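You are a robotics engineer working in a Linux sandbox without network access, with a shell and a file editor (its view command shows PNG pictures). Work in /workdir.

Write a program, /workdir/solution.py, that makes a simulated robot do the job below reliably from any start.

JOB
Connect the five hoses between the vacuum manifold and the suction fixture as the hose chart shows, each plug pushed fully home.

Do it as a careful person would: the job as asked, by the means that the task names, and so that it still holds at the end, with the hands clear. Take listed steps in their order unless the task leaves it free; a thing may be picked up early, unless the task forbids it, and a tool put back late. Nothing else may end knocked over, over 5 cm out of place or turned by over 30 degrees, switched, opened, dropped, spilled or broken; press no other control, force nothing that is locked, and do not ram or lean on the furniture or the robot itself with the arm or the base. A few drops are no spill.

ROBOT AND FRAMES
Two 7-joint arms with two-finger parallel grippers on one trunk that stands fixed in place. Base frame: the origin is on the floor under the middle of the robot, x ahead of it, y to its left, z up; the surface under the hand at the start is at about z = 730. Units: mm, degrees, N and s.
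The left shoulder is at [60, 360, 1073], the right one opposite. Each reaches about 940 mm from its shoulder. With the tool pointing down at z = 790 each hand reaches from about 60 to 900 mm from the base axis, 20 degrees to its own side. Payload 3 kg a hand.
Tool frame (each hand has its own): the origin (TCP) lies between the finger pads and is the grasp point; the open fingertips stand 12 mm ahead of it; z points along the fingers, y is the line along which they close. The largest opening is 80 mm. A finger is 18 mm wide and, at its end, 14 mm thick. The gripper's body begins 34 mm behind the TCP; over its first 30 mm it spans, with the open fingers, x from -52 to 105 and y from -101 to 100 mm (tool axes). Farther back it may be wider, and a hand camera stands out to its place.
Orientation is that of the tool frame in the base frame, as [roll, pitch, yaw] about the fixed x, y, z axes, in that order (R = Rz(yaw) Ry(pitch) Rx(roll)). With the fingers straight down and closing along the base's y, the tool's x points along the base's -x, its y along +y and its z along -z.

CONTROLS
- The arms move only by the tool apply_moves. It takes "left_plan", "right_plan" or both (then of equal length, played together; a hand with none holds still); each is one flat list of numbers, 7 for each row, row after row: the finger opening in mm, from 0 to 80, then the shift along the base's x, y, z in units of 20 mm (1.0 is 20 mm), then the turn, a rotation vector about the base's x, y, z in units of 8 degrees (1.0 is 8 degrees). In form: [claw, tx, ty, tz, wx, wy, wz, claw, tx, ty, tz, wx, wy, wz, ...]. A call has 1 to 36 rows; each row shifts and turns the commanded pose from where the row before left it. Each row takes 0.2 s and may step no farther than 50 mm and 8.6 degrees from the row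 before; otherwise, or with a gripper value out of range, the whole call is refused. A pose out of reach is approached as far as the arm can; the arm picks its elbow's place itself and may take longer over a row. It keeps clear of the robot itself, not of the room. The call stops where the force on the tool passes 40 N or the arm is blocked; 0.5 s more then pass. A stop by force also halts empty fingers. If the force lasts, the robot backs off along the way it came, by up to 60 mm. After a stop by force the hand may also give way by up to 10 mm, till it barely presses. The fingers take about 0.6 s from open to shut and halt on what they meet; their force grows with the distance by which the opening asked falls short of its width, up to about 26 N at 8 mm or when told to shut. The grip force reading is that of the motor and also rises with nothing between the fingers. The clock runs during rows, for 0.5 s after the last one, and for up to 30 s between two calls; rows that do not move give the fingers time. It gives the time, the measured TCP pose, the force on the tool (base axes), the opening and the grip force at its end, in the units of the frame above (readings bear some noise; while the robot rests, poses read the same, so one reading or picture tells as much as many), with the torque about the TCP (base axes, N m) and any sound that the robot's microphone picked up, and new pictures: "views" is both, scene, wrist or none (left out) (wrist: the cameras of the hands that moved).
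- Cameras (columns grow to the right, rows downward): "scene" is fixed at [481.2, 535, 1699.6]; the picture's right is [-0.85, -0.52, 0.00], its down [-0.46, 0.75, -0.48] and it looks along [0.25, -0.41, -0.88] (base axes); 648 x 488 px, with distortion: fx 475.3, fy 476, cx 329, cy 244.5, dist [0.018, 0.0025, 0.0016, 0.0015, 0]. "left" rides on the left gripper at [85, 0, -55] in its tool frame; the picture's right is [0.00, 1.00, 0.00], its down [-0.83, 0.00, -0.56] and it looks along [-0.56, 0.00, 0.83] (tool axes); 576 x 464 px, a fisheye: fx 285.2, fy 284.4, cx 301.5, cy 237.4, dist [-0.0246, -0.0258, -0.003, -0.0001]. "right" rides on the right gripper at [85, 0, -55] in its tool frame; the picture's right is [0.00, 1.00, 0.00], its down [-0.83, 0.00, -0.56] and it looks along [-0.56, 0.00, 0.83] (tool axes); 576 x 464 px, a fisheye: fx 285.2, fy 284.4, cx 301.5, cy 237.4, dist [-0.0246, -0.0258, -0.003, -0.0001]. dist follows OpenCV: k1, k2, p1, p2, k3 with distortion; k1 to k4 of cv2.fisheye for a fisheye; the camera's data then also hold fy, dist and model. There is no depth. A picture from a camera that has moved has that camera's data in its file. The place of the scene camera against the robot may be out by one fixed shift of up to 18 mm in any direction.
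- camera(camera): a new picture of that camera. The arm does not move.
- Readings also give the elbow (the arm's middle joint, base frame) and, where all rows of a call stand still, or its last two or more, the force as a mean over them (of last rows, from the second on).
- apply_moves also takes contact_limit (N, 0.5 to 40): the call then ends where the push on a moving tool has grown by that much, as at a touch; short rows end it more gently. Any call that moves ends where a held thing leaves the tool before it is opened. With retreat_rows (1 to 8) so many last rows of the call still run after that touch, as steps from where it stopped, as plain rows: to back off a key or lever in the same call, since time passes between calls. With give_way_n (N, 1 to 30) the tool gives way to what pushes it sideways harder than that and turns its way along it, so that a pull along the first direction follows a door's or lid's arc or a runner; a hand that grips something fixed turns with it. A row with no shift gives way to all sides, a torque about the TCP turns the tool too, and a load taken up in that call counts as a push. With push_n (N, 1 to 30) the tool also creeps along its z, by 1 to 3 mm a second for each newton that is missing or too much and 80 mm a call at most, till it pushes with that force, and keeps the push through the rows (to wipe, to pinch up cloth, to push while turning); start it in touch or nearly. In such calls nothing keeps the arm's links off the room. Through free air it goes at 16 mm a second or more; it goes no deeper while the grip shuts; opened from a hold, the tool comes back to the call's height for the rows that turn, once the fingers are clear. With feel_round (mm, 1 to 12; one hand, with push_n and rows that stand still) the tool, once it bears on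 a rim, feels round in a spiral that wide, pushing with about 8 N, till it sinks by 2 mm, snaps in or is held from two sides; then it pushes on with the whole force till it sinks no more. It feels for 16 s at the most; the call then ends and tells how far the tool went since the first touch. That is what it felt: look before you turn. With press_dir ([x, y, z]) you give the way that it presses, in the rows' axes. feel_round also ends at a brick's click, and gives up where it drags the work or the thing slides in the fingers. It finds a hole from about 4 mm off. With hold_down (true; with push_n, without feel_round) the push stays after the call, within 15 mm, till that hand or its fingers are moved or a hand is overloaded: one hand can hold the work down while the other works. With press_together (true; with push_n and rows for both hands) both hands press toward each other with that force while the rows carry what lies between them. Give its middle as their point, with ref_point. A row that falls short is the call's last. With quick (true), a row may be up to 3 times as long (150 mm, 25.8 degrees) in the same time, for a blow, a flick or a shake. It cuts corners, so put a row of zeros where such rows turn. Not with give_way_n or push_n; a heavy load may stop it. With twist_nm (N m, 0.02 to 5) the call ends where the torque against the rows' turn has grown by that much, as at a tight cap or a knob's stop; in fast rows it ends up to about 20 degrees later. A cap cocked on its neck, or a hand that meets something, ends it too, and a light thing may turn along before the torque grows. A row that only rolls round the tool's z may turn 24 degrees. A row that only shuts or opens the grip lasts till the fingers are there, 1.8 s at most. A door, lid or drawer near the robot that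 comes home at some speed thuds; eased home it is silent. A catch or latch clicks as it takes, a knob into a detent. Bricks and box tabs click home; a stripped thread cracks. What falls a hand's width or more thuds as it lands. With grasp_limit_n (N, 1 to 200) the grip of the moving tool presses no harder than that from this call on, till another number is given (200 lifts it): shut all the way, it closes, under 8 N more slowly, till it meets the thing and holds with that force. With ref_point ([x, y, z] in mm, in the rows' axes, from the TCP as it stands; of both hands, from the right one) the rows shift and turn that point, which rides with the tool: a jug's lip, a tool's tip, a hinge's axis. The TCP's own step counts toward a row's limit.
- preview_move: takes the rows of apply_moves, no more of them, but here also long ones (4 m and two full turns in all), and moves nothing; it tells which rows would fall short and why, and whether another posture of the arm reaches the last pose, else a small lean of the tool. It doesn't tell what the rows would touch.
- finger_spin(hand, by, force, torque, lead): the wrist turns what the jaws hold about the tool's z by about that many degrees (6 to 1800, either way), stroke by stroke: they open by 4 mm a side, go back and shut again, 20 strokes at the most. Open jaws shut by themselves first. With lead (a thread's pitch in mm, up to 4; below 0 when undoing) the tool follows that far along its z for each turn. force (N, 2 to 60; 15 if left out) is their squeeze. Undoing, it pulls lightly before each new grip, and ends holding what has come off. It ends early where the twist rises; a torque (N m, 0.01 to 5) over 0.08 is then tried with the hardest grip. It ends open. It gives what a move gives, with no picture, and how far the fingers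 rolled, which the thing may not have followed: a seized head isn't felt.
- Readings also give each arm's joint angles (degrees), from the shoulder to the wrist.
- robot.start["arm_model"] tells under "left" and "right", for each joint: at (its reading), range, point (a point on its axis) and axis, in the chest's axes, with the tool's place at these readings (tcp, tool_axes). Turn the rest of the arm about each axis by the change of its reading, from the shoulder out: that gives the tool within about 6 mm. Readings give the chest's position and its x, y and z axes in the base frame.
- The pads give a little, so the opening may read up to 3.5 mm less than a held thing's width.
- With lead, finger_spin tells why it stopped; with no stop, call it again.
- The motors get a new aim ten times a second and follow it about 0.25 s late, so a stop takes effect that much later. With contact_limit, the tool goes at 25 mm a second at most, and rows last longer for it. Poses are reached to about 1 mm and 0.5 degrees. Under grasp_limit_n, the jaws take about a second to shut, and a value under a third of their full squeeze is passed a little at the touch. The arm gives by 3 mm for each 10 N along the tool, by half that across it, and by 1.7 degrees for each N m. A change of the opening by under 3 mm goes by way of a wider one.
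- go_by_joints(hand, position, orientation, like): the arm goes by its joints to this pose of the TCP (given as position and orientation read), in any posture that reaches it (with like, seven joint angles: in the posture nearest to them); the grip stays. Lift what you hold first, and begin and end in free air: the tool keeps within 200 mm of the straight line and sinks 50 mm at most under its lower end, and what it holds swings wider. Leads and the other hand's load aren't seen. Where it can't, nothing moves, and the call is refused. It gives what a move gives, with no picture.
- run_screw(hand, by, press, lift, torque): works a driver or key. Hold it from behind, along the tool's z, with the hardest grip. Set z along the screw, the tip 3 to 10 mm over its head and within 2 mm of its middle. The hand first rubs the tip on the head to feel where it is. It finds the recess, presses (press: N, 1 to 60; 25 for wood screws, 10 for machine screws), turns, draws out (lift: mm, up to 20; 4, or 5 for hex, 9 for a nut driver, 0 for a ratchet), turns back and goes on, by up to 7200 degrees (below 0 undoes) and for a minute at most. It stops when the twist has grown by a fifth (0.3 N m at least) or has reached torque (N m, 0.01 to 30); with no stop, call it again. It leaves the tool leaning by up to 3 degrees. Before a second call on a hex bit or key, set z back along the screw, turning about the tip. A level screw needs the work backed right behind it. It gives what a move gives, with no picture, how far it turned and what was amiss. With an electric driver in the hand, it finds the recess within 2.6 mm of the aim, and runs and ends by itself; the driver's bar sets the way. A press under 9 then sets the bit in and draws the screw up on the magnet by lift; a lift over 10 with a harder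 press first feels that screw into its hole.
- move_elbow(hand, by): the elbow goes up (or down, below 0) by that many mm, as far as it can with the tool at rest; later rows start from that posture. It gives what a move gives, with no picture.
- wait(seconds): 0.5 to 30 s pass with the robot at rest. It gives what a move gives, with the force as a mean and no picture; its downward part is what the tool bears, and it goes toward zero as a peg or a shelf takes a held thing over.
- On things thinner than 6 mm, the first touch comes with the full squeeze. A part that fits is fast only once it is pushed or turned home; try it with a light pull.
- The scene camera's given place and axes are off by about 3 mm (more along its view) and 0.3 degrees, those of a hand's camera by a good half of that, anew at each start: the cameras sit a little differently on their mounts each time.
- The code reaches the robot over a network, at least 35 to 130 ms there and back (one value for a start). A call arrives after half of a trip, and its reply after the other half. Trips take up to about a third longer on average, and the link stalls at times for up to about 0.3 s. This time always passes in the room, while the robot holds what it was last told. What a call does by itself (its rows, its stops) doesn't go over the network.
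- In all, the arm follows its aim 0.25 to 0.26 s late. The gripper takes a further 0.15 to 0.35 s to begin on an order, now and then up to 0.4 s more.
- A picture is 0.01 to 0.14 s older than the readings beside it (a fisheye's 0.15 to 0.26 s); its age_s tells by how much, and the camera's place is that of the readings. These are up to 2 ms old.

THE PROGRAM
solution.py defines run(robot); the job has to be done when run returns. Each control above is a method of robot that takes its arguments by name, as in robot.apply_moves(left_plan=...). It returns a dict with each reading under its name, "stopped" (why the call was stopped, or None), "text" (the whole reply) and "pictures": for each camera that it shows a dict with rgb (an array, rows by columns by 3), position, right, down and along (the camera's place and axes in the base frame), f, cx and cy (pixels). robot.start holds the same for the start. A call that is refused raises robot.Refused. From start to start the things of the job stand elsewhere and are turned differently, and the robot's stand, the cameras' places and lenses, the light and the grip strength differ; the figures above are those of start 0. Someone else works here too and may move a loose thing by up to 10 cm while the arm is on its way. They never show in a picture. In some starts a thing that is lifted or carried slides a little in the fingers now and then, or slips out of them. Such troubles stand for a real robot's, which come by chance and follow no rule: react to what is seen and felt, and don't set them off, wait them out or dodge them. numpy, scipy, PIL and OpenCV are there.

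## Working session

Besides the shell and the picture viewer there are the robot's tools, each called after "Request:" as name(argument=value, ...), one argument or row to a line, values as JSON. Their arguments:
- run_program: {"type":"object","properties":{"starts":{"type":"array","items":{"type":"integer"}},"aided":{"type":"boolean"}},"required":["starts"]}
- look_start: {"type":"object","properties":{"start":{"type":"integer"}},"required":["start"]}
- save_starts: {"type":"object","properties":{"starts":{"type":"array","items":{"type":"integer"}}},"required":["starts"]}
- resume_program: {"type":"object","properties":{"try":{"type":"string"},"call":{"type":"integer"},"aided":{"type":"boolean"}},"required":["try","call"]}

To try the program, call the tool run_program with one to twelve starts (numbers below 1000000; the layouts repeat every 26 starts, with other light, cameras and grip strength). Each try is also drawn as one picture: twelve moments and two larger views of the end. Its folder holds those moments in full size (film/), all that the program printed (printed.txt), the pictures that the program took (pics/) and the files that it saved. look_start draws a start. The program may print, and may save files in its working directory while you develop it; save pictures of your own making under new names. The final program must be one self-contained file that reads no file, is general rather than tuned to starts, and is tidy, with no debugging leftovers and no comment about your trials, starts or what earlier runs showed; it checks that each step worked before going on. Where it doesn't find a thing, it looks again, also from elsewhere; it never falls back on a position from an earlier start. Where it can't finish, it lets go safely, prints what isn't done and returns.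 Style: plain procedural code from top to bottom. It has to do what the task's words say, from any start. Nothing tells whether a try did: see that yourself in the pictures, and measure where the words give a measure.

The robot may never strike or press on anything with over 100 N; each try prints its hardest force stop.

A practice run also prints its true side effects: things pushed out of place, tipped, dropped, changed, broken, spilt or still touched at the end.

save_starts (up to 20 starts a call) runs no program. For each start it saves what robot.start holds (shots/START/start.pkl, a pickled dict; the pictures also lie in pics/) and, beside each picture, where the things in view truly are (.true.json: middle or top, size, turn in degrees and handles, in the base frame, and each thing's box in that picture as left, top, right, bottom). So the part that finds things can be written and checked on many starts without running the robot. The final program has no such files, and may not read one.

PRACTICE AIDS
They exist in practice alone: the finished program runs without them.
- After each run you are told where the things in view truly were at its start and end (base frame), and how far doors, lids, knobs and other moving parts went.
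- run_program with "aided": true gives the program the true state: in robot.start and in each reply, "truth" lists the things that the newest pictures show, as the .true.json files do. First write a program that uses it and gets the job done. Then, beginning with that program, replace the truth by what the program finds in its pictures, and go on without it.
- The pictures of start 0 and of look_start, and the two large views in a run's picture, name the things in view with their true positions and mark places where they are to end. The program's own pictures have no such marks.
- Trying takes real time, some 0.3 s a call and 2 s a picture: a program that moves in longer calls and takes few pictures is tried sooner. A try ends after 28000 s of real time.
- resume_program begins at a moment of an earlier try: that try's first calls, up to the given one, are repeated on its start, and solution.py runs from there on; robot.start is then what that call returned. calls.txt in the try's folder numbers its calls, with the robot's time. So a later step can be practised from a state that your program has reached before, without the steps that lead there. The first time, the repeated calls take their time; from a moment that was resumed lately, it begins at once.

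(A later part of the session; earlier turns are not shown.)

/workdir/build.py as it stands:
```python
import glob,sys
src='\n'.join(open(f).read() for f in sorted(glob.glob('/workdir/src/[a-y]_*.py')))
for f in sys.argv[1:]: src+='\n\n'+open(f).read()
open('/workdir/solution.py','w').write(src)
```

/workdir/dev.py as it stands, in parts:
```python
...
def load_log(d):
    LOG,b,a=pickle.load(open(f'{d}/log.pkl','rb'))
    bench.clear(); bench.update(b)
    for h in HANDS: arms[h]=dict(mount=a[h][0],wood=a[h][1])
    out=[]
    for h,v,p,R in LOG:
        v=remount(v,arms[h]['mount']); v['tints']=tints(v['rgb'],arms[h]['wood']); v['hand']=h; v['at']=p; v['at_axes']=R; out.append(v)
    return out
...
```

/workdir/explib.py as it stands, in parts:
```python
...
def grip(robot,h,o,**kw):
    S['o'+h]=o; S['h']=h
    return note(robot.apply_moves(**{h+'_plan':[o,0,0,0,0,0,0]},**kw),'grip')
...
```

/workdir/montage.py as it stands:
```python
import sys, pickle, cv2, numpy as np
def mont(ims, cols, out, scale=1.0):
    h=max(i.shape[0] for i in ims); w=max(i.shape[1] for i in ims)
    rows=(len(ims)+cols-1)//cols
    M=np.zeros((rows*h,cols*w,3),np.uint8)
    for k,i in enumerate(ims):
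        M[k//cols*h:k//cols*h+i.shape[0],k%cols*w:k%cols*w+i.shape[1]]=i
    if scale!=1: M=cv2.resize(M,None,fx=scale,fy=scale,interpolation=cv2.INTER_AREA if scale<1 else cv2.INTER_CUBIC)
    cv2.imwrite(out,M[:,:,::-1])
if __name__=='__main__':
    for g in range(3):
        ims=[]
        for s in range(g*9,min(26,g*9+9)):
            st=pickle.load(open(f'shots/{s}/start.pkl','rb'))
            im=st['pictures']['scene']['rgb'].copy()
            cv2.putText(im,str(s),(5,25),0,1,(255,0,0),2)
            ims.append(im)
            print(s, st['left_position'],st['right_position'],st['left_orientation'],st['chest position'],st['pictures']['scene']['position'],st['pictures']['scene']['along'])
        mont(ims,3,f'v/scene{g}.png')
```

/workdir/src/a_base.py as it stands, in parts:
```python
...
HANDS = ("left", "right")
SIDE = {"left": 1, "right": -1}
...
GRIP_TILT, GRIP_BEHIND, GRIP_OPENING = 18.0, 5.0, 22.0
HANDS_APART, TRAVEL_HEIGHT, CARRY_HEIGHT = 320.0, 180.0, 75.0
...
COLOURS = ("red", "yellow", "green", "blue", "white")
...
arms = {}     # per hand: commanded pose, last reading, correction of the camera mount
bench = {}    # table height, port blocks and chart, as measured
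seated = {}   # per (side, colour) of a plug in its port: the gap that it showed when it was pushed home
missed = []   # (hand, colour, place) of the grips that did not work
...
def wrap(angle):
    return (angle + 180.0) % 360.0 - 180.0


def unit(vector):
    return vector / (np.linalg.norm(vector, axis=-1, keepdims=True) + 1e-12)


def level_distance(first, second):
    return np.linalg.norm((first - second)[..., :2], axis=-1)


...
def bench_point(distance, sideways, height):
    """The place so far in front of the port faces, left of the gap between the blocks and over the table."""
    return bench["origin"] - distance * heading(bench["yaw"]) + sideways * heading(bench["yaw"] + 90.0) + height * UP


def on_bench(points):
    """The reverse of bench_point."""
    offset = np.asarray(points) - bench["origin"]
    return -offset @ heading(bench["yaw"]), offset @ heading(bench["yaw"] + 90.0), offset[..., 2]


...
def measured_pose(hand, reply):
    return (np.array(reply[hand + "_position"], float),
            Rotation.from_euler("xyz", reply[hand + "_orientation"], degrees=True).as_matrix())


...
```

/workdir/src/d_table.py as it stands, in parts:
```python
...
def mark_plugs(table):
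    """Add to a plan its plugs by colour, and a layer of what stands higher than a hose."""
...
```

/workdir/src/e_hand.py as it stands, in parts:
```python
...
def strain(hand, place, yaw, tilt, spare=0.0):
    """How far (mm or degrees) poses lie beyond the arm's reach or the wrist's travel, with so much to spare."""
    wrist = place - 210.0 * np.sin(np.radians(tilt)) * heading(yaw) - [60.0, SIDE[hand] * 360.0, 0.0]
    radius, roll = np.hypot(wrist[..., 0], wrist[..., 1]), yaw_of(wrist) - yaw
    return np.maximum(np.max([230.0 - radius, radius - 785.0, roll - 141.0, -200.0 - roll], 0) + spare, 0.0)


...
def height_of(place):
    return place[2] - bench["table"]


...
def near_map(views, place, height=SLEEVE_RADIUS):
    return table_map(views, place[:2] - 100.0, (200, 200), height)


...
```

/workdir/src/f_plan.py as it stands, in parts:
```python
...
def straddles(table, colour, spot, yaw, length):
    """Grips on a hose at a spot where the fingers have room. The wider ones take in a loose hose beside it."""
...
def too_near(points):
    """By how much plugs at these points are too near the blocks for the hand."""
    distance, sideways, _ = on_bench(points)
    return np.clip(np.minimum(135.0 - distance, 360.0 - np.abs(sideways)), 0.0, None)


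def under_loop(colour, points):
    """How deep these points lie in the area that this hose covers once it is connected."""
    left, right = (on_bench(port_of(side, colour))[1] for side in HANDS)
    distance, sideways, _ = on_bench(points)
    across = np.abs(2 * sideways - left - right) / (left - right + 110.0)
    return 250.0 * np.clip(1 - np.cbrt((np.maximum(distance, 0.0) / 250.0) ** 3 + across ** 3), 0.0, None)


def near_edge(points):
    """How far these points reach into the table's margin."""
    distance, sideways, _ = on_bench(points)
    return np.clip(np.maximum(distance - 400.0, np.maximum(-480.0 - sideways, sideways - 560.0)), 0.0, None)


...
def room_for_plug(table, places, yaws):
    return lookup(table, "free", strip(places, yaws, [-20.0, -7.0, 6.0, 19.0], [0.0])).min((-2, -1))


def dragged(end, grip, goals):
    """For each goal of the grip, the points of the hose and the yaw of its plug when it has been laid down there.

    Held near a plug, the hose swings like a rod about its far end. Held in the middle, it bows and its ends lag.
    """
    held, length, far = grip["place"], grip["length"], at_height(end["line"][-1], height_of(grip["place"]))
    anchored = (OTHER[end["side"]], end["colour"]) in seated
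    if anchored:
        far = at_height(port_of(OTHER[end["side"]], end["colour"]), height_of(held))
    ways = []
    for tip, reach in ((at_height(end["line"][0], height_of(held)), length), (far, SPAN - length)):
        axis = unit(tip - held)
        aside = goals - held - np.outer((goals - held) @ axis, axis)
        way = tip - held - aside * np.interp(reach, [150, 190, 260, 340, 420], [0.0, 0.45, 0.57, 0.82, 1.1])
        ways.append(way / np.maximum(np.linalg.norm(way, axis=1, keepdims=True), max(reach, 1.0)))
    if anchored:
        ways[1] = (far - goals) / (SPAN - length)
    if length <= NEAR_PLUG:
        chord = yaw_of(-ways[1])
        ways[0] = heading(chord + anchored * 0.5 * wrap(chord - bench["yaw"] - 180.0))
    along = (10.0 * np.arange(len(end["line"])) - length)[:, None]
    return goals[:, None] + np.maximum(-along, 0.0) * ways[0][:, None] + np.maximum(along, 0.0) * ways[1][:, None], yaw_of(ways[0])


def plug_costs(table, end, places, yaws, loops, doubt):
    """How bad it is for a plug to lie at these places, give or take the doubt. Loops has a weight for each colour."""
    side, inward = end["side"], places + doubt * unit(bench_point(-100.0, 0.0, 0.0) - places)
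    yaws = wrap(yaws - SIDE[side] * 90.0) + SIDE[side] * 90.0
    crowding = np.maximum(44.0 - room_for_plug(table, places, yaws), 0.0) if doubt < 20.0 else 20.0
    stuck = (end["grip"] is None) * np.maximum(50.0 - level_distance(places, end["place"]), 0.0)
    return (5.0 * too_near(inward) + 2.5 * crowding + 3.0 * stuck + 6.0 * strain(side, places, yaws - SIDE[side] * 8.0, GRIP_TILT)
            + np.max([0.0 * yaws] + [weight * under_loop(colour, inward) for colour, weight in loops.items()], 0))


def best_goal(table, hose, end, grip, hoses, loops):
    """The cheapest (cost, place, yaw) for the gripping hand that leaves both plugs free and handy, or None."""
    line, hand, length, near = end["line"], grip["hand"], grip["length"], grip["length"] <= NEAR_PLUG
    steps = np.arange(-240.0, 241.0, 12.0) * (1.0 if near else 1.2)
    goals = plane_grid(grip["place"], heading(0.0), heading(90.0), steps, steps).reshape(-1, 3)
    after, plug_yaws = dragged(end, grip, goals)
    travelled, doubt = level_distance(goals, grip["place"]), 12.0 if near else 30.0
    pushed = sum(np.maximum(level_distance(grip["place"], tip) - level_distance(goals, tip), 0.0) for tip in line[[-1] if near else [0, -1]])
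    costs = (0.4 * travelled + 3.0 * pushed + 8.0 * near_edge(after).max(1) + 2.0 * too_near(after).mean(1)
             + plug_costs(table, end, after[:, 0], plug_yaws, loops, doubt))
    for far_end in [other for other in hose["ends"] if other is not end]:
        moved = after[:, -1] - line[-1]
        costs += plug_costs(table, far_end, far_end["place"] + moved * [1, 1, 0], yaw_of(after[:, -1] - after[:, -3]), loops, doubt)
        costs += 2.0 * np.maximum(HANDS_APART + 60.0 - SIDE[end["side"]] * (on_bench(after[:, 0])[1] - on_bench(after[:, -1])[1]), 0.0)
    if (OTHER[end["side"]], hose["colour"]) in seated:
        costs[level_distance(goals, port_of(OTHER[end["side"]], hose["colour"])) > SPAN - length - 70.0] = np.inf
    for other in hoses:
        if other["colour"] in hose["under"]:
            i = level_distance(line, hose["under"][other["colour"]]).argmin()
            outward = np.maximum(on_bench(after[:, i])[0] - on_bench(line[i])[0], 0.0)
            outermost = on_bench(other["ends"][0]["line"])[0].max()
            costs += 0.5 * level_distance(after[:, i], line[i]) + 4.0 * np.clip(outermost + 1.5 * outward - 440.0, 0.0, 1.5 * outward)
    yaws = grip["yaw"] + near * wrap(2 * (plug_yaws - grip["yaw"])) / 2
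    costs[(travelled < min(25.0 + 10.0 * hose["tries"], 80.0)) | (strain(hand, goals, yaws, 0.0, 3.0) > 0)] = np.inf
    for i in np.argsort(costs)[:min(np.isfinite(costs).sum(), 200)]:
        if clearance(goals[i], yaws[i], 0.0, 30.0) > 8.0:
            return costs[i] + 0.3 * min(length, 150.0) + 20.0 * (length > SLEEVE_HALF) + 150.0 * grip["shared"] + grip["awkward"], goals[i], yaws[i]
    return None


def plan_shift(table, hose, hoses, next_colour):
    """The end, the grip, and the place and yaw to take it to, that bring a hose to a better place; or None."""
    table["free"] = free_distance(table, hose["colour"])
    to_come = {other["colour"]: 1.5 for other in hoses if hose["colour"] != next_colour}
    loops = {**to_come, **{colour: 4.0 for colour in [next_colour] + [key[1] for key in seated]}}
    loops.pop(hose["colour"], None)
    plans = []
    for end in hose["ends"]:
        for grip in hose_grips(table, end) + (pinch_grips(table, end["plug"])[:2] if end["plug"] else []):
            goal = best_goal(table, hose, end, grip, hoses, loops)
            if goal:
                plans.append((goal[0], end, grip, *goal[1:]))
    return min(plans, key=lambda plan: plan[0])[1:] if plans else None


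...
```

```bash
                 or other["tries"] < 6 and any(under_loop(hose["colour"], end["place"]) > 15.0 for end in other["ends"]))]


def trouble(hose, hoses):
    """How much has to be done before a hose can be connected. One that lies against the blocks cannot wait."""
    if hose["hemmed"] and hose["tries"] < 12:
        return hose["distance"] - 100.0 * len(hose["under"]) - 1000.0
    return (sum(100.0 + 150.0 * bool(other["under"]) for other in in_the_way(hose, hoses)) + 100.0 * hose["unready"]
            + 400.0 * bool(hose["under"]) + 0.3 * hose["distance"] - 300.0 * (len(hose["ends"]) == 1) + 40.0 * max(hose["tries"] - 4, 0))


def next_step(table, hoses, anyhow):
    """What to do next: (hose, plan) to shift it, (hose, None) to connect it, or None.

    Hoses are taken from the top of the pile, once nothing is in the way; with anyhow, as far as that can be had.
    """
    at_edge = [hose for hose in hoses if near_edge(hose["ends"][0]["line"]).max() > 50.0 and hose["tries"] < 12]
    for hose in sorted(hoses, key=lambda hose: trouble(hose, hoses)):
        queue = in_the_way(hose, hoses) + [hose] * bool(hose["unready"])
        for other in at_edge + sorted(queue, key=lambda other: 250.0 * len(other["under"]) + 30.0 * other["tries"] - other["distance"]):
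            plan = plan_shift(table, other, hoses, hose["colour"])
            if plan:
                return other, plan
        if not queue and not hose["under"] or anyhow and any(end["grip"] for end in hose["ends"]):
            return hose, None
    return None


def run(robot):
    wake_arms(robot)
    seated.clear()
    missed.clear()
    port_views = measure_blocks(robot)
    if port_views is None or not read_chart(robot, port_views):
        print("Not done: no hose is connected, since the ports or the chart could not be read.")
        return
    wanted, home, tries, idle = set(product(HANDS, COLOURS)), set(), {}, 0
    for _ in range(MAX_STEPS):
        table, ends = survey(robot, idle)
        step = next_step(table, describe_hoses(table, ends, tries), idle >= 2)
        if step is None:
            missed.clear()
            idle += 1
            if idle > 4:
                break
            continue
        (hose, plan), idle = step, 0
        tries[hose["colour"]] = hose["tries"] + 1
        if plan:
            shift_hose(robot, *plan)
        else:
            connect(robot, table, [end for end in hose["ends"] if end["grip"]][:1 if hose["cramped"] else 2])
        if seated:
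            home = check_ports(robot)
        if set(seated) == wanted:
            break
    travel(robot, {hand: survey_pose(hand) for hand in HANDS})
    for side, colour in sorted(wanted - home):
        print(f"Not done: the {colour} hose is not fully connected to the {'manifold' if side == 'left' else 'fixture'}.")
E
python3 - <<'E'
def sub(f,a,b):
    s=open(f).read(); assert s.count(a)==1,(f,a,s.count(a)); open(f,'w').write(s.replace(a,b))
f='/workdir/src/d_table.py'
sub(f,'''def mark_plugs(table):''','''def draw_plug(layer, table, plug, value, width):
    cells = strip(plug["place"], plug["yaw"], [BARB_END + 3, TIP_END - 3], [0])[:, 0] - table["corner"]
    cv2.line(layer, *(tuple(int(round(v)) for v in cell[1::-1]) for cell in cells), value, width)


def mark_plugs(table):''')
sub(f,'''        cells = strip(plug["place"], plug["yaw"], [BARB_END + 3, TIP_END - 3], [0])[:, 0] - table["corner"]
        cv2.line(table["bulky"], *(tuple(int(round(v)) for v in cell[1::-1]) for cell in cells), 1.0, 8)
''','''        draw_plug(table["bulky"], table, plug, 1.0, 8)
''')
sub(f,'return {colour: int(round(steps[shares.argmax()])) for colour','return {colour: points[shares.argmax()] for colour')
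sub(f,'the point of the line where it does','the place where it does')
sub('/workdir/src/a_base.py','from scipy.spatial.transform import Rotation\n','from scipy.spatial.transform import Rotation\nfrom scipy.stats import theilslopes\n')
E
cat > t6.py <<'E'
exec(open('dev.py').read())
import time
def show(views,tries={},label='',sc=2.8,anyhow=False):
    table=mark_plugs(table_map(views,bench["origin"][:2]-[530.0,600.0],(730,1300)))
    for h in HANDS: arms[h].update(opening=22.)
    t=time.time(); ends=[e for c in COLOURS for e in loose_ends(table,c)]; hoses=describe_hoses(table,ends,tries); st=next_step(table,hoses,anyhow)
    im=ortho(views,sc,label); P=lambda p:opx(p,sc)
    for e in ends:
        cv2.circle(im,P(e['place']),9,(255,0,255) if not e['plug'] else (255,0,0) if not e['grip'] else (0,120,0) if e['grip']['tilt'] else (255,140,0),1)
    for h in hoses:
        for c,p in h['under'].items(): cv2.circle(im,P(p),3,(0,0,0),1)
    if st and st[1]:
        e,g,goal,yaw=st[1]
        af=dragged(e,g,goal[None])[0][0]
        cv2.polylines(im,[np.array([P(p) for p in af])],False,PAL[e['colour']],1)
        for k in (0,-1): cv2.circle(im,P(af[k]),4,PAL[e['colour']],-1)
        cv2.arrowedLine(im,P(g['place']),P(goal),(0,0,0),1,tipLength=0.1)
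    elif st:
        for e in st[0]['ends']: cv2.circle(im,P(e['place']),13,(0,0,0),2)
    return im,time.time()-t,len(ends)
if __name__=='__main__':
    ims=[]
    for s in range(26):
        V=first_survey(s)
        if s==15:
            for v in V: arms[v['hand']]['wood']=wood_colour(v); v['tints']=tints(v['rgb'],arms[v['hand']]['wood'])
        im,t,n=show(V,label=s); im=im[:175].copy(); cv2.putText(im,str(s),(3,20),0,0.7,(0,0,0),2); ims.append(im); print(s,round(t,1),n,end=' | ')
    mont(ims,4,'v/a.png')
E
python3 -c "import scipy;print(scipy.__version__)"; python3 t6.py
```

```text
1.16.1Traceback (most recent call last):
  File "/workdir/t6.py", line 27, in <module>
    im,t,n=show(V,label=s); im=im[:175].copy(); cv2.putText(im,str(s),(3,20),0,0.7,(0,0,0),2); ims.append(im); print(s,round(t,1),n,end=' | ')
           ~~~~^^^^^^^^^^^
  File "/workdir/t6.py", line 6, in show
    t=time.time(); ends=[e for c in COLOURS for e in loose_ends(table,c)]; hoses=describe_hoses(table,ends,tries); st=next_step(table,hoses,anyhow)
                                                                                                                      ~~~~~~~~~^^^^^^^^^^^^^^^^^^^^
  File "/workdir/src/h_main.py", line 59, in next_step
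    for hose in sorted(hoses, key=lambda hose: trouble(hose, hoses)):
                ~~~~~~^^^^^^^^^^^^^^^^^^^^^^^^^^^^^^^^^^^^^^^^^^^^^^
  File "/workdir/src/h_main.py", line 59, in <lambda>
    for hose in sorted(hoses, key=lambda hose: trouble(hose, hoses)):
                                               ~~~~~~~^^^^^^^^^^^^^
  File "/workdir/src/h_main.py", line 49, in trouble
    return (sum(100.0 + 150.0 * bool(other["under"]) for other in in_the_way(hose, hoses)) + 100.0 * hose["unready"]
                                                                  ~~~~~~~~~~^^^^^^^^^^^^^
  File "/workdir/src/h_main.py", line 42, in in_the_way
    or other["tries"] < 6 and any(under_loop(hose["colour"], end["place"]) > 15.0 for end in other["ends"]))]
                              ~~~^^^^^^^^^^^^^^^^^^^^^^^^^^^^^^^^^^^^^^^^^^^^^^^^^^^^^^^^^^^^^^^^^^^^^^^^^^
  File "/workdir/src/h_main.py", line 42, in <genexpr>
    or other["tries"] < 6 and any(under_loop(hose["colour"], end["place"]) > 15.0 for end in other["ends"]))]
                                  ~~~~~~~~~~^^^^^^^^^^^^^^^^^^^^^^^^^^^^^^
  File "/workdir/src/f_plan.py", line 117, in under_loop
    left, right = (on_bench(port_of(side, colour))[1] for side in HANDS)
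    ^^^^^^^^^^^
  File "/workdir/src/f_plan.py", line 117, in <genexpr>
    left, right = (on_bench(port_of(side, colour))[1] for side in HANDS)
                            ~~~~~~~^^^^^^^^^^^^^^
  File "/workdir/src/d_table.py", line 166, in port_of
    return port_places(bench[side])[bench["chart"][side][colour]]
                                    ~~~~~^^^^^^^^^
KeyError: 'chart'
```

View /workdir/v/a.png

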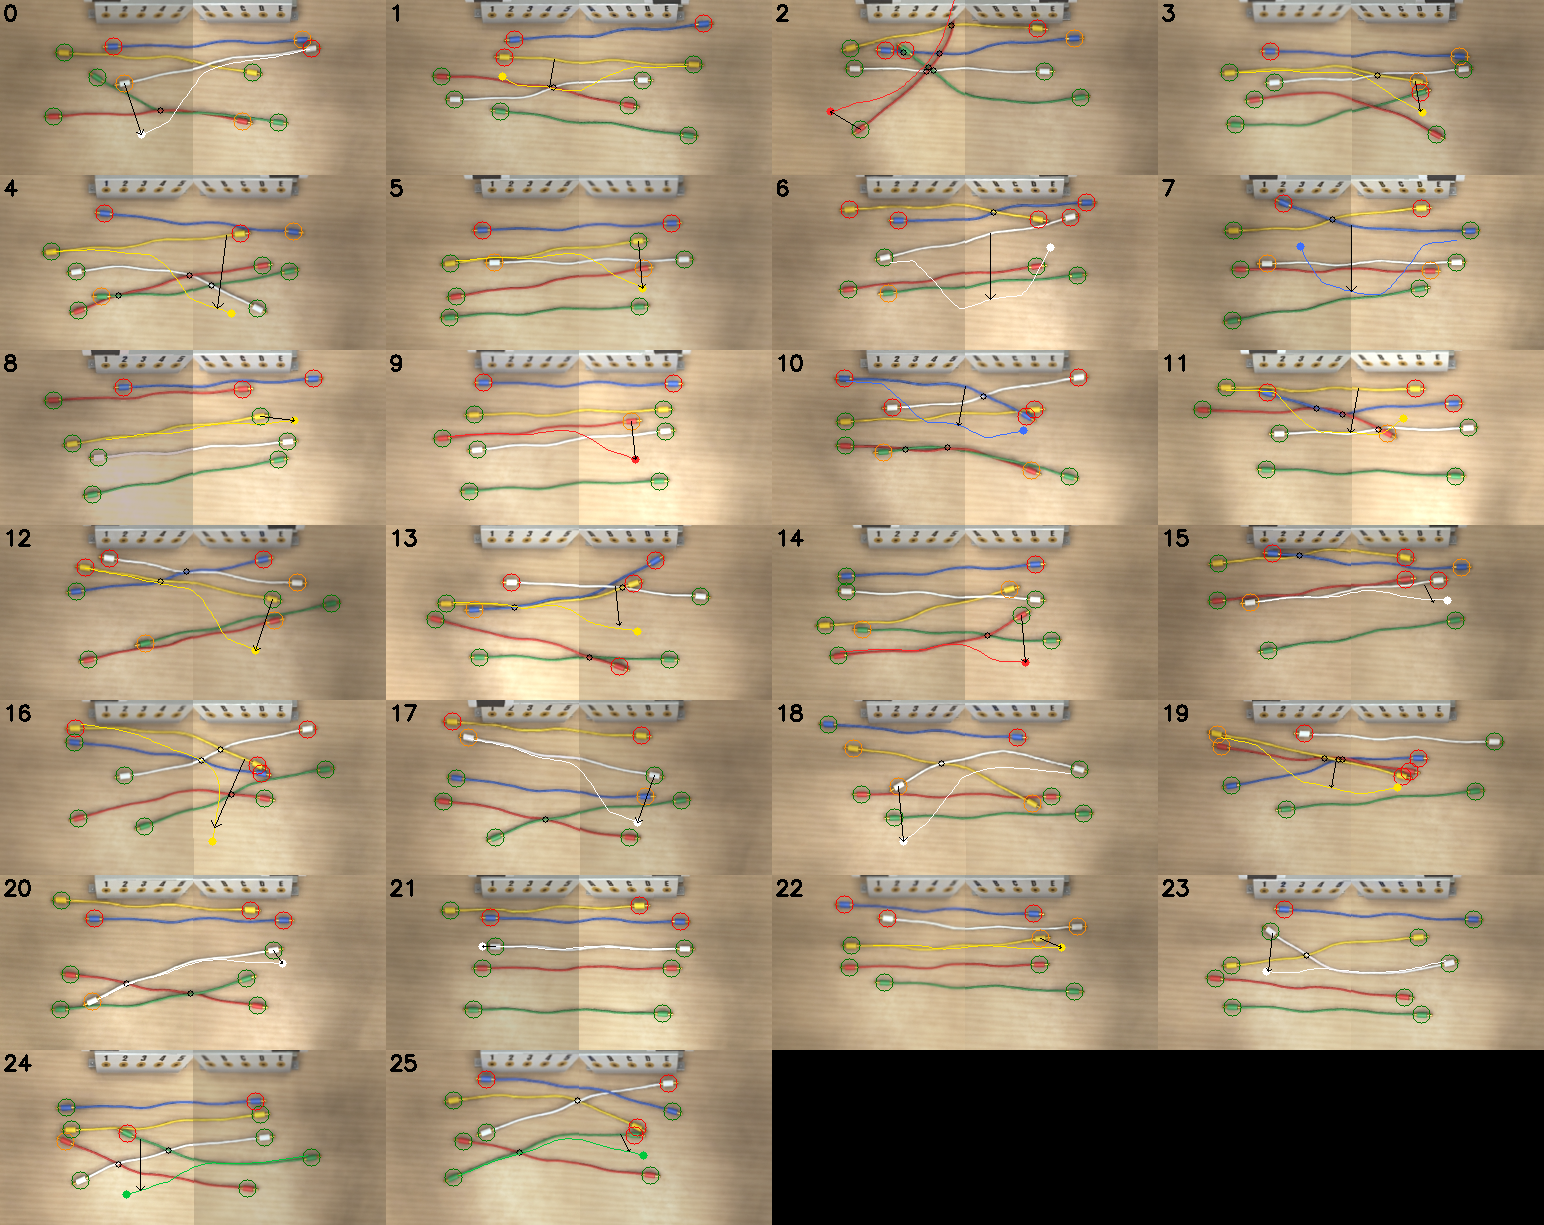

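```bash
cd /workdir && python3 - <<'E'
s=open('dev.py').read()
s=s.replace("    bench.clear(); bench.update(b)\n","    bench.clear(); bench.update(b); seated.clear(); missed.clear()\n    if not bench.get('chart'): bench['chart']={'left':dict(zip(COLOURS,range(5))),'right':dict(zip(COLOURS,(1,0,3,2,4)))}\n")
open('dev.py','w').write(s)
E
python3 t6.py
```

```text
0 2.9 10 | 1 1.7 10 | 2 1.3 10 | 3 2.3 10 | 4 2.1 10 | 5 2.4 10 | 6 2.6 10 | 7 2.8 10 | 8 2.3 10 | 9 2.3 10 | 10 3.5 10 | 11 2.9 10 | 12 2.2 10 | 13 2.5 10 | 14 1.6 10 | 15 3.9 10 | 16 3.1 10 | 17 2.6 10 | 18 3.9 10 | 19 2.3 10 | 20 2.6 10 | 21 2.7 10 | 22 2.3 10 | 23 3.1 10 | 24 2.4 10 | 25 1.9 10 | 
```

View /workdir/v/a.png

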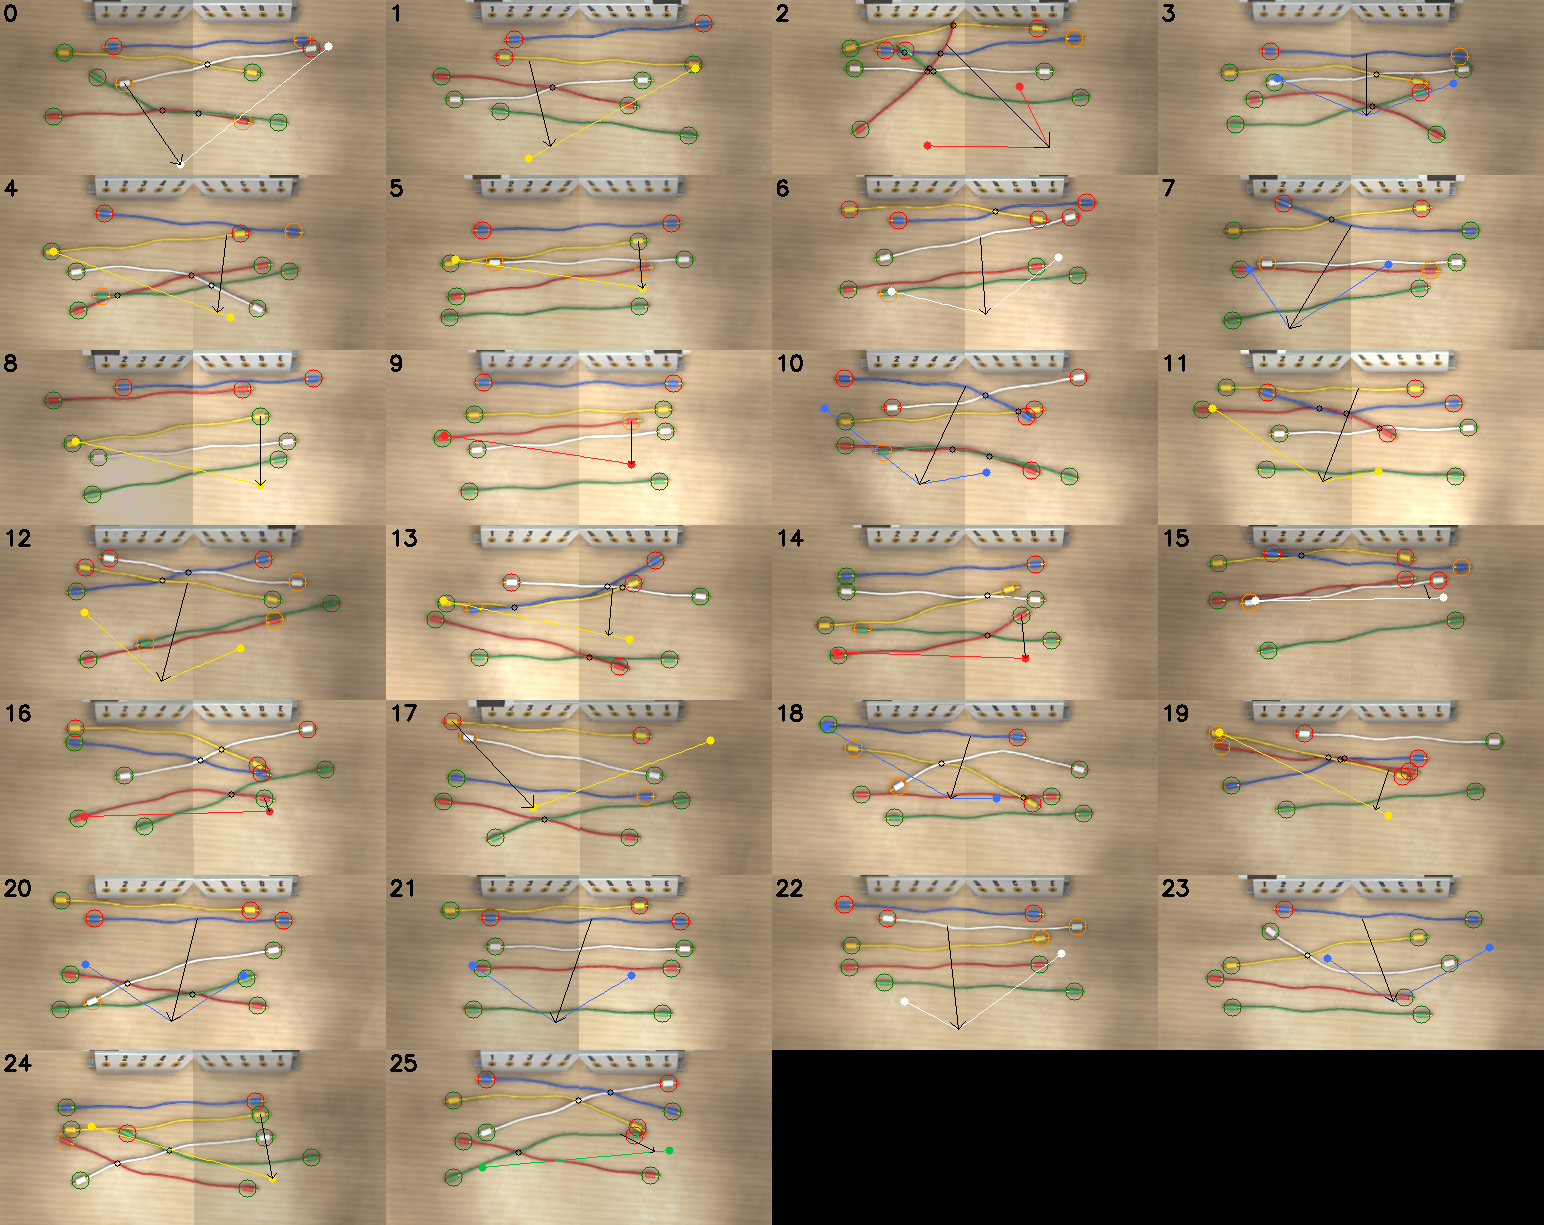

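```bash
cd /workdir && python3 - <<'E'
def sub(f,a,b):
    s=open(f).read(); assert s.count(a)==1,(f,a,s.count(a)); open(f,'w').write(s.replace(a,b))
f='/workdir/src/f_plan.py'
sub(f,'''        way = tip - held - aside * np.interp(reach, [150, 190, 260, 340, 420], [0.0, 0.45, 0.57, 0.82, 1.1])
        ways.append(way / np.maximum(np.linalg.norm(way, axis=1, keepdims=True), max(reach, 1.0)))
''','''        way = tip - goals + aside * np.interp(reach, [150, 190, 260, 340, 420], [1.0, 0.5, 0.38, 0.12, -0.1])
        ways.append(unit(way) * np.clip(np.linalg.norm(way, axis=1, keepdims=True), level_distance(tip, held), reach) / max(reach, 1.0))
''')
sub(f,'costs = (0.4 * travelled + 3.0 * pushed + 8.0 * near_edge(after).max(1)','costs = (0.3 * travelled + travelled ** 2 / 400.0 + 3.0 * pushed + 8.0 * near_edge(after).max(1)')
sub(f,'np.maximum(distance - 400.0,','np.maximum(distance - 385.0,')
sub(f,'to_come = {other["colour"]: 1.5','to_come = {other["colour"]: 0.8')
sub('/workdir/src/h_main.py','.max() > 50.0 and','.max() > 60.0 and')
E
python3 t6.py >/dev/null
```

```text
(no output)
```

View /workdir/v/a.png

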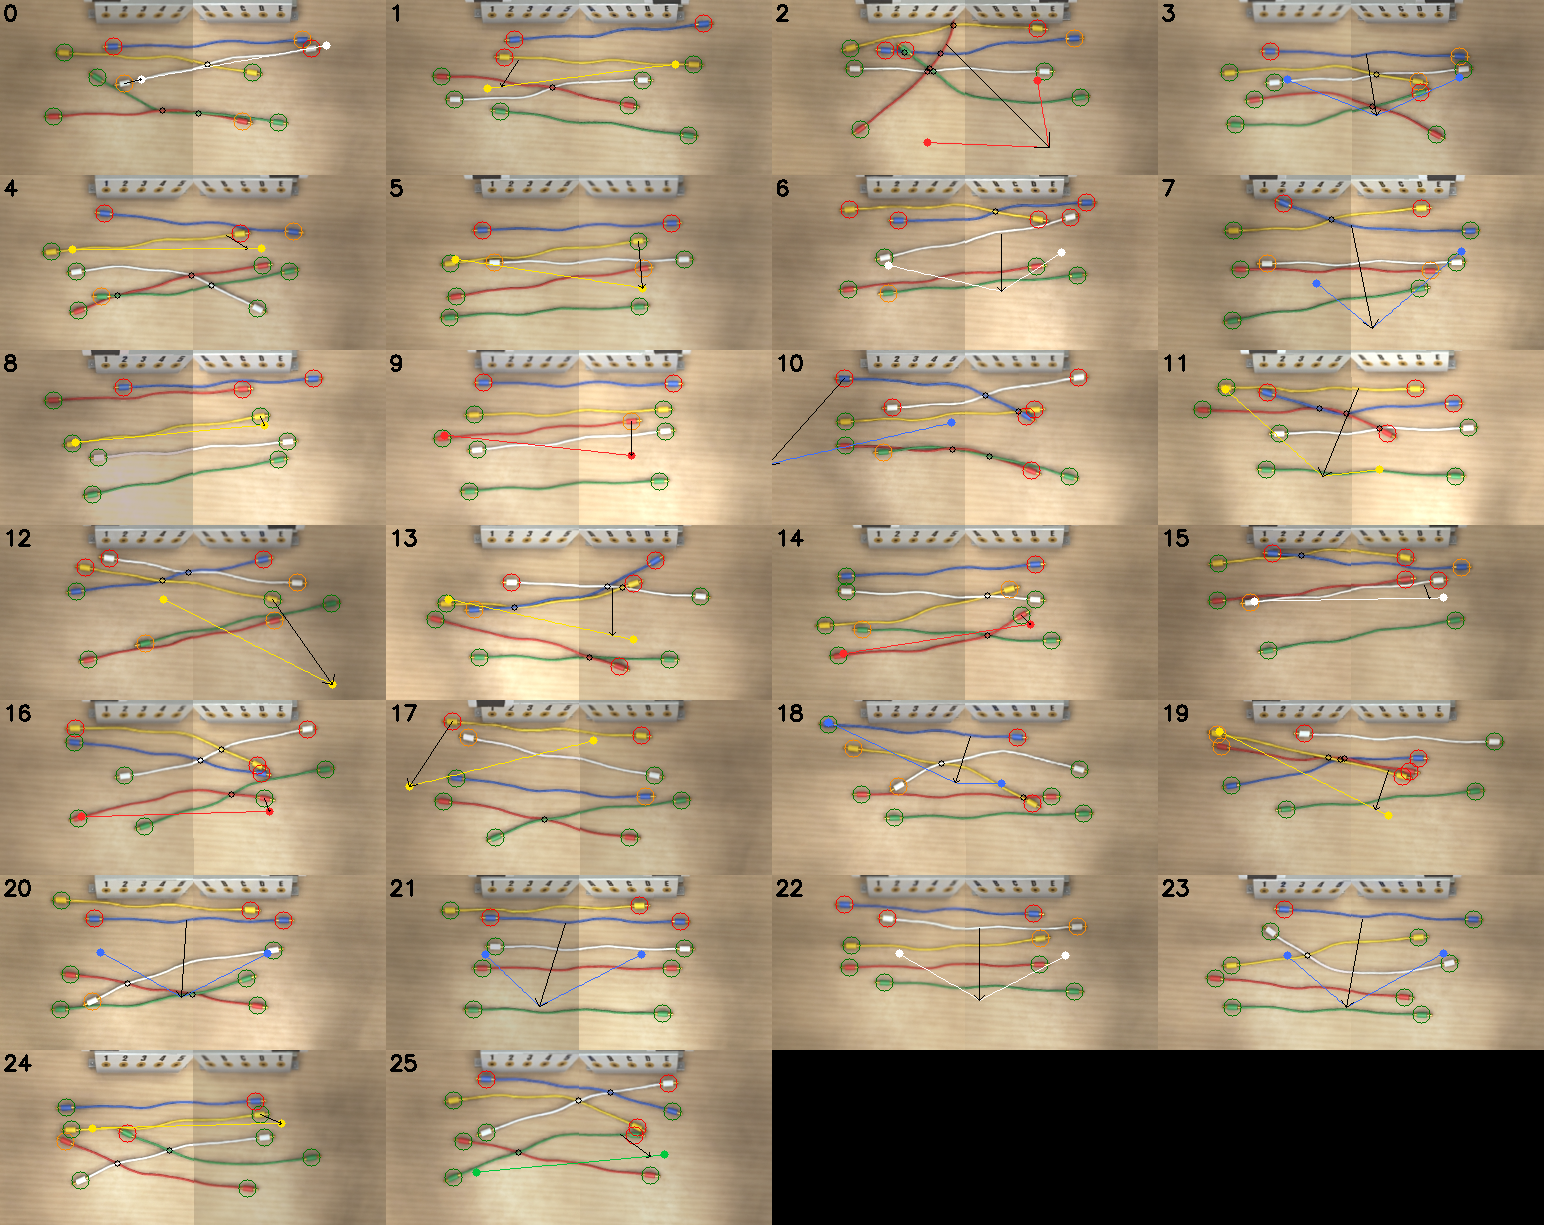

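```bash
cd /workdir && python3 - <<'E'
def sub(f,a,b):
    s=open(f).read(); assert s.count(a)==1,(f,a,s.count(a)); open(f,'w').write(s.replace(a,b))
f='/workdir/src/f_plan.py'
s=open(f).read(); a=s.index('def plug_costs'); b=s.index('def best_goal')
s=s[:a]+'''def fault(amount, slope):
    """The cost of a fault: that of one more move once it is clearly there, and more as it grows."""
    return 120.0 * np.minimum(amount / 15.0, 1.0) + slope * amount


def plug_costs(table, end, places, yaws, loops, doubt):
    """How bad it is for a plug to lie at these places, give or take the doubt. Loops has a weight for each colour."""
    side, inward = end["side"], places + doubt * unit(bench_point(-100.0, 0.0, 0.0) - places)
    yaws = wrap(yaws - SIDE[side] * 90.0) + SIDE[side] * 90.0
    crowding = np.maximum(44.0 - room_for_plug(table, places, yaws), 0.0) if doubt < 20.0 else 20.0
    stuck = (end["grip"] is None) * np.maximum(50.0 - level_distance(places, end["place"]), 0.0)
    looped = np.max([0.0 * yaws] + [weight * fault(under_loop(colour, inward), 0.8) for colour, weight in loops.items()], 0)
    return (fault(too_near(inward), 2.5) + 2.0 * crowding + 2.0 * stuck + looped
            + fault(strain(side, places, yaws - SIDE[side] * 10.0, GRIP_TILT), 1.0))


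'''+s[b:]
open(f,'w').write(s)
sub(f,'costs = (0.3 * travelled + travelled ** 2 / 400.0 + 3.0 * pushed + 8.0 * near_edge(after).max(1) + 2.0 * too_near(after).mean(1)','costs = (0.15 * travelled + travelled ** 2 / 600.0 + 3.0 * pushed + 6.0 * near_edge(after).max(1) + too_near(after).mean(1)')
sub(f,'np.maximum(-480.0 - sideways, sideways - 560.0)','np.maximum(-460.0 - sideways, sideways - 500.0)')
sub(f,'to_come = {other["colour"]: 0.8','to_come = {other["colour"]: 0.4')
sub(f,'{colour: 4.0 for colour in','{colour: 1.2 for colour in')
sub(f,"costs += 2.0 * np.maximum(HANDS_APART + 60.0 - SIDE[end[\"side\"]] * (on_bench(after[:, 0])[1] - on_bench(after[:, -1])[1]), 0.0)","costs += fault(np.maximum(HANDS_APART + 30.0 - SIDE[end[\"side\"]] * (on_bench(after[:, 0])[1] - on_bench(after[:, -1])[1]), 0.0), 1.0)")
E
python3 t6.py >/dev/null
cat > dbg.py <<'E'
import pickle as _pk, time as _tm, traceback as _tb
_LOG=[]; _N=[0]; _OUT=[]; _T=[0]; _TRUTH={}; _STATE={}
def _p(*a):
    _OUT.append(' '.join(str(x) for x in a)); open('trace.txt','w').write('\n'.join(_OUT)+'\n')
def _r(v,n=0): return np.round(np.asarray(v,float),n).astype(float if n else int).tolist()
def _b(p,n=0): return _r(on_bench(p),n)
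class _Robot:
    def __init__(s,r): s.r=r; s.start=r.start; s.n=0; s.last=None
    def __getattr__(s,k):
        def f(**a):
            s.n+=1; s.last=getattr(s.r,k)(**a); _T[0]=(s.n,s.last.get('t')); return s.last
        return f
_look=look
def look(robot,hand):
    v=_look(robot,hand); _TRUTH[len(_LOG)]=robot.last.get('truth'); _LOG.append((hand,{k:x for k,x in v.items() if k!='tints'},arms[hand]['at'],arms[hand]['at_axes'])); return v
_tr=take_reading
def take_reading(hand,reply,resume):
    miss=np.linalg.norm(measured_pose(hand,reply)[0]-arms[hand]['aim']) if 'aim' in arms[hand] else 0
    _tr(hand,reply,resume); st=reply.get('stopped') or ''
    if (st or miss>8 or reply.get('heard')) and 'origin' in bench:
        st=st.split(': ',1)[-1][:60].replace('the force on the tool changed by as much as was asked','touch').split(';')[0]
        _p('     .',hand,_b(arms[hand]['at'],1),st or ('SHORT %.0f'%miss if miss>8 else ''),*[v for k,v in reply.items() if 'heard' in k or 'went' in k],'F',_r(reply[hand+'_force']),'o',reply[hand+'_opening'])
_sv=survey
def survey(robot,variant):
    n=len(_LOG); c=_T[0]; t=_sv(robot,variant); _N[0]+=1; _p('SURVEY',_N[0],'view',n,'n',len(_LOG)-n,'call,t',c); return t
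_ns=next_step
def next_step(table,hoses,anyhow):
    _STATE[_N[0]]=(dict(seated),{h['colour']:h['tries'] for h in hoses},list(missed),anyhow)
    _p('  ends',' '.join(e['side'][0]+e['colour'][0]+('?' if not e['plug'] else '-' if not e['grip'] else '' if e['grip']['tilt'] else '^')+'(%d,%d)'%tuple(_b(e['place'])[:2]) for h in hoses for e in h['ends']),' '.join(h['colour'][0]+'<'+''.join(c[0] for c in h['under']) for h in hoses if h['under']))
    r=_ns(table,hoses,anyhow)
    if r is None: _p(' IDLE')
    return r
_ps=plan_shift
def plan_shift(table,hose,hoses,nc):
    r=_ps(table,hose,hoses,nc); _NC[0]=nc
    if r is None: _p(' noplan',hose['colour'])
    return r
_NC=[None]
_cn=connect
def connect(robot,table,chosen):
    _p(' connect',chosen[0]['colour'],[(e['side'],e['grip']['hand'],_r(e['grip']['yaw'])) for e in chosen]); _cn(robot,table,chosen)
_sh=shift_hose
def shift_hose(robot,end,grip,goal,yaw):
    a=dragged(end,grip,goal[None])[0][0]
    _p(' shift',end['key'],grip['hand'],'len',grip['length'],'open',grip['opening'],_b(grip['place']),_r(grip['yaw']),'to',_b(goal)[:2],_r(yaw),'for',_NC[0],'expect',_b(a[0])[:2],_b(a[-1])[:2],'SHARED'*grip['shared']); _sh(robot,end,grip,goal,yaw)
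_lp=locate_plug
def locate_plug(views,plug):
    r=_lp(views,plug); _p('   located view',len(_LOG)-2,r and (_b(r['place'],1),'moved',_r((r['place']-plug['place'])[:2],1),_r(wrap(r['yaw']-plug['yaw'])))); return r
_lh=locate_hose
def locate_hose(views,colour,spot,yaw):
    r=_lh(views,colour,spot,yaw); _p('   located view',len(_LOG)-2,r and (_b(r[0],1),'moved',_r((r[0]-spot)[:2],1),_r(wrap(r[1]-yaw)))); return r
_aa=aimed_anew
def aimed_anew(views,end,grip):
    r=_aa(views,end,grip)
    if not r: _p('   NOAIM')
    return r
_pu_=pick_up
def pick_up(robot,table,end):
    r=_pu_(robot,table,end)
    if not r: _p('   NOPICK',end['key'])
    return r
_tk=take
def take(robot,grip):
    r=_tk(robot,grip); _p('   take',grip['hand'],r,'tilt',grip['tilt'],'h',_b(grip['place'],1)[2],_SH[0]); _SH[0]=None; return r
_SH=[None]
_so=set_opening
def set_opening(robot,hand,o):
    r=_so(robot,hand,o)
    if o==0: _SH[0]=('shut',r,'at',_b(arms[hand]['at'],1))
    return r
_rg=regrip
def regrip(robot,grip,goal,yaw):
    r=_rg(robot,grip,goal,yaw); _p('   regrip',r,_b(goal)[:2],_r(yaw),_SH[0]); return r
_pi=plug_in
def plug_in(robot,hand,side,colour):
    r=_pi(robot,hand,side,colour); _p('   plug_in',side,colour,r); return r
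_pa=push_again
def push_again(robot,hand,side,colour,gap):
    r=_pa(robot,hand,side,colour,gap); _p('   AGAIN',side,colour,gap,_SH[0]); return r
_pg=port_gaps
def port_gaps(robot):
    r=_pg(robot); _p('  gaps view',len(_LOG)-2,' '.join(f'{s[0]}{c[0]}:{g}' for (s,c),g in r.items()),*['LOST %s %s'%k for k in seated if k not in r],*['NEW %s %s'%k for k in r if k not in seated]); return r
_fb=fit_blocks
def fit_blocks(b,v):
    r=_fb(b,v); _p('fit',r); return r
_run=run
def run(robot):
    try: _run(_Robot(robot)); _p('END',_T[0])
    except Exception: _p('CRASH',_tb.format_exc()); raise
    finally:
        _pk.dump((_LOG,bench,{h:(arms[h]['mount'],arms[h]['wood']) for h in HANDS}),open('log.pkl','wb')); _pk.dump((_TRUTH,_STATE),open('truth.pkl','wb'))
E
python3 build.py dbg.py
cat > t9.py <<'E'
# replay hose close looks of old runs through locate_hose / straddles
exec(open('dev.py').read())
import re
for d in ('runs/012_start5','runs/012_start2'):
    V=load_log(d); t=open(d+'/trace.txt').read()
    for m in re.finditer(r"SURVEY (\d+) view (\d+)[^\n]*\n[^\n]*\n shift \('(\w+)', '(\w+)'\) (\w+) len (\S+) open (\S+) \[(-?\d+), (-?\d+), \d+\] (\S+) to[^\n]*\n(.*?)(?=SURVEY)",t,re.S):
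        if float(m[6])<20 or int(m[1])>20: continue
        n=int(m[2])+2; spot=bench_point(float(m[8]),float(m[9]),8.); r=locate_hose(V[n:n+2],m[4],spot,float(m[10]))
        g=r and straddles(mark_plugs(near_map(V[n:n+2],r[0],height_of(r[0]))),m[4],r[0],r[1],100.)
        print(m[1],m[4],m[8],m[9],r and (np.round(on_bench(r[0]),1).tolist(),round(r[1]-float(m[10]))),g and (g[0]['opening'],g[0]['shared']),re.findall(r"take \w+ (\w+).*'shut', ([\d.]+)",m[11]))
E
python3 t9.py
```

```text
2 blue 86 13 ([84.7, 13.0, 3.3], 15) (20.0, False) [('True', '5.1')]
3 blue 235 -150 ([235.4, -150.1, 13.3], 15) [] [('True', '5.4')]
5 yellow 309 -127 ([309.0, -127.1, 11.7], 0) (20.0, True) [('True', '5.4')]
6 yellow 341 -89 ([342.3, -88.1, 9.7], -1) (20.0, True) [('True', '5.7')]
7 yellow 299 -134 ([300.5, -133.8, 8.3], -14) (28.0, True) [('True', '6.7')]
8 yellow 289 49 ([289.7, 49.4, 4.0], 2) (20.0, False) [('True', '5.2')]
11 yellow 447 -109 ([449.7, -107.3, 7.2], 3) (20.0, False) [('True', '5.0')]
12 green 312 326 ([313.0, 326.0, 6.3], -1) (20.0, False) [('True', '5.2')]
2 yellow 63 279 ([61.5, 278.8, 6.3], 2) (20.0, False) [('True', '4.9')]
4 yellow 283 394 ([279.5, 395.3, 13.1], 10) (28.0, False) [('True', '4.8')]
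7 blue 88 35 ([86.0, 34.4, 2.6], 14) (20.0, False) [('True', '5.0')]
13 blue 165 -161 ([164.8, -160.9, 10.5], 16) (20.0, True) [('True', '5.6')]
14 blue 190 -226 ([189.2, -225.5, 8.1], 0) (28.0, True) [('True', '8.7')]
16 white 202 -156 ([202.1, -155.7, 14.9], 14) (20.0, False) [('True', '5.0')]
18 white 119 -85 ([121.5, -88.0, 29.3], 16) (38.0, True) [('False', '0.0')]
19 white 120 -85 ([122.5, -87.4, 28.0], 15) (28.0, False) [('False', '0.1')]
20 white 120 -85 ([122.6, -87.3, 28.6], 16) (28.0, False) [('False', '0.0')]
```

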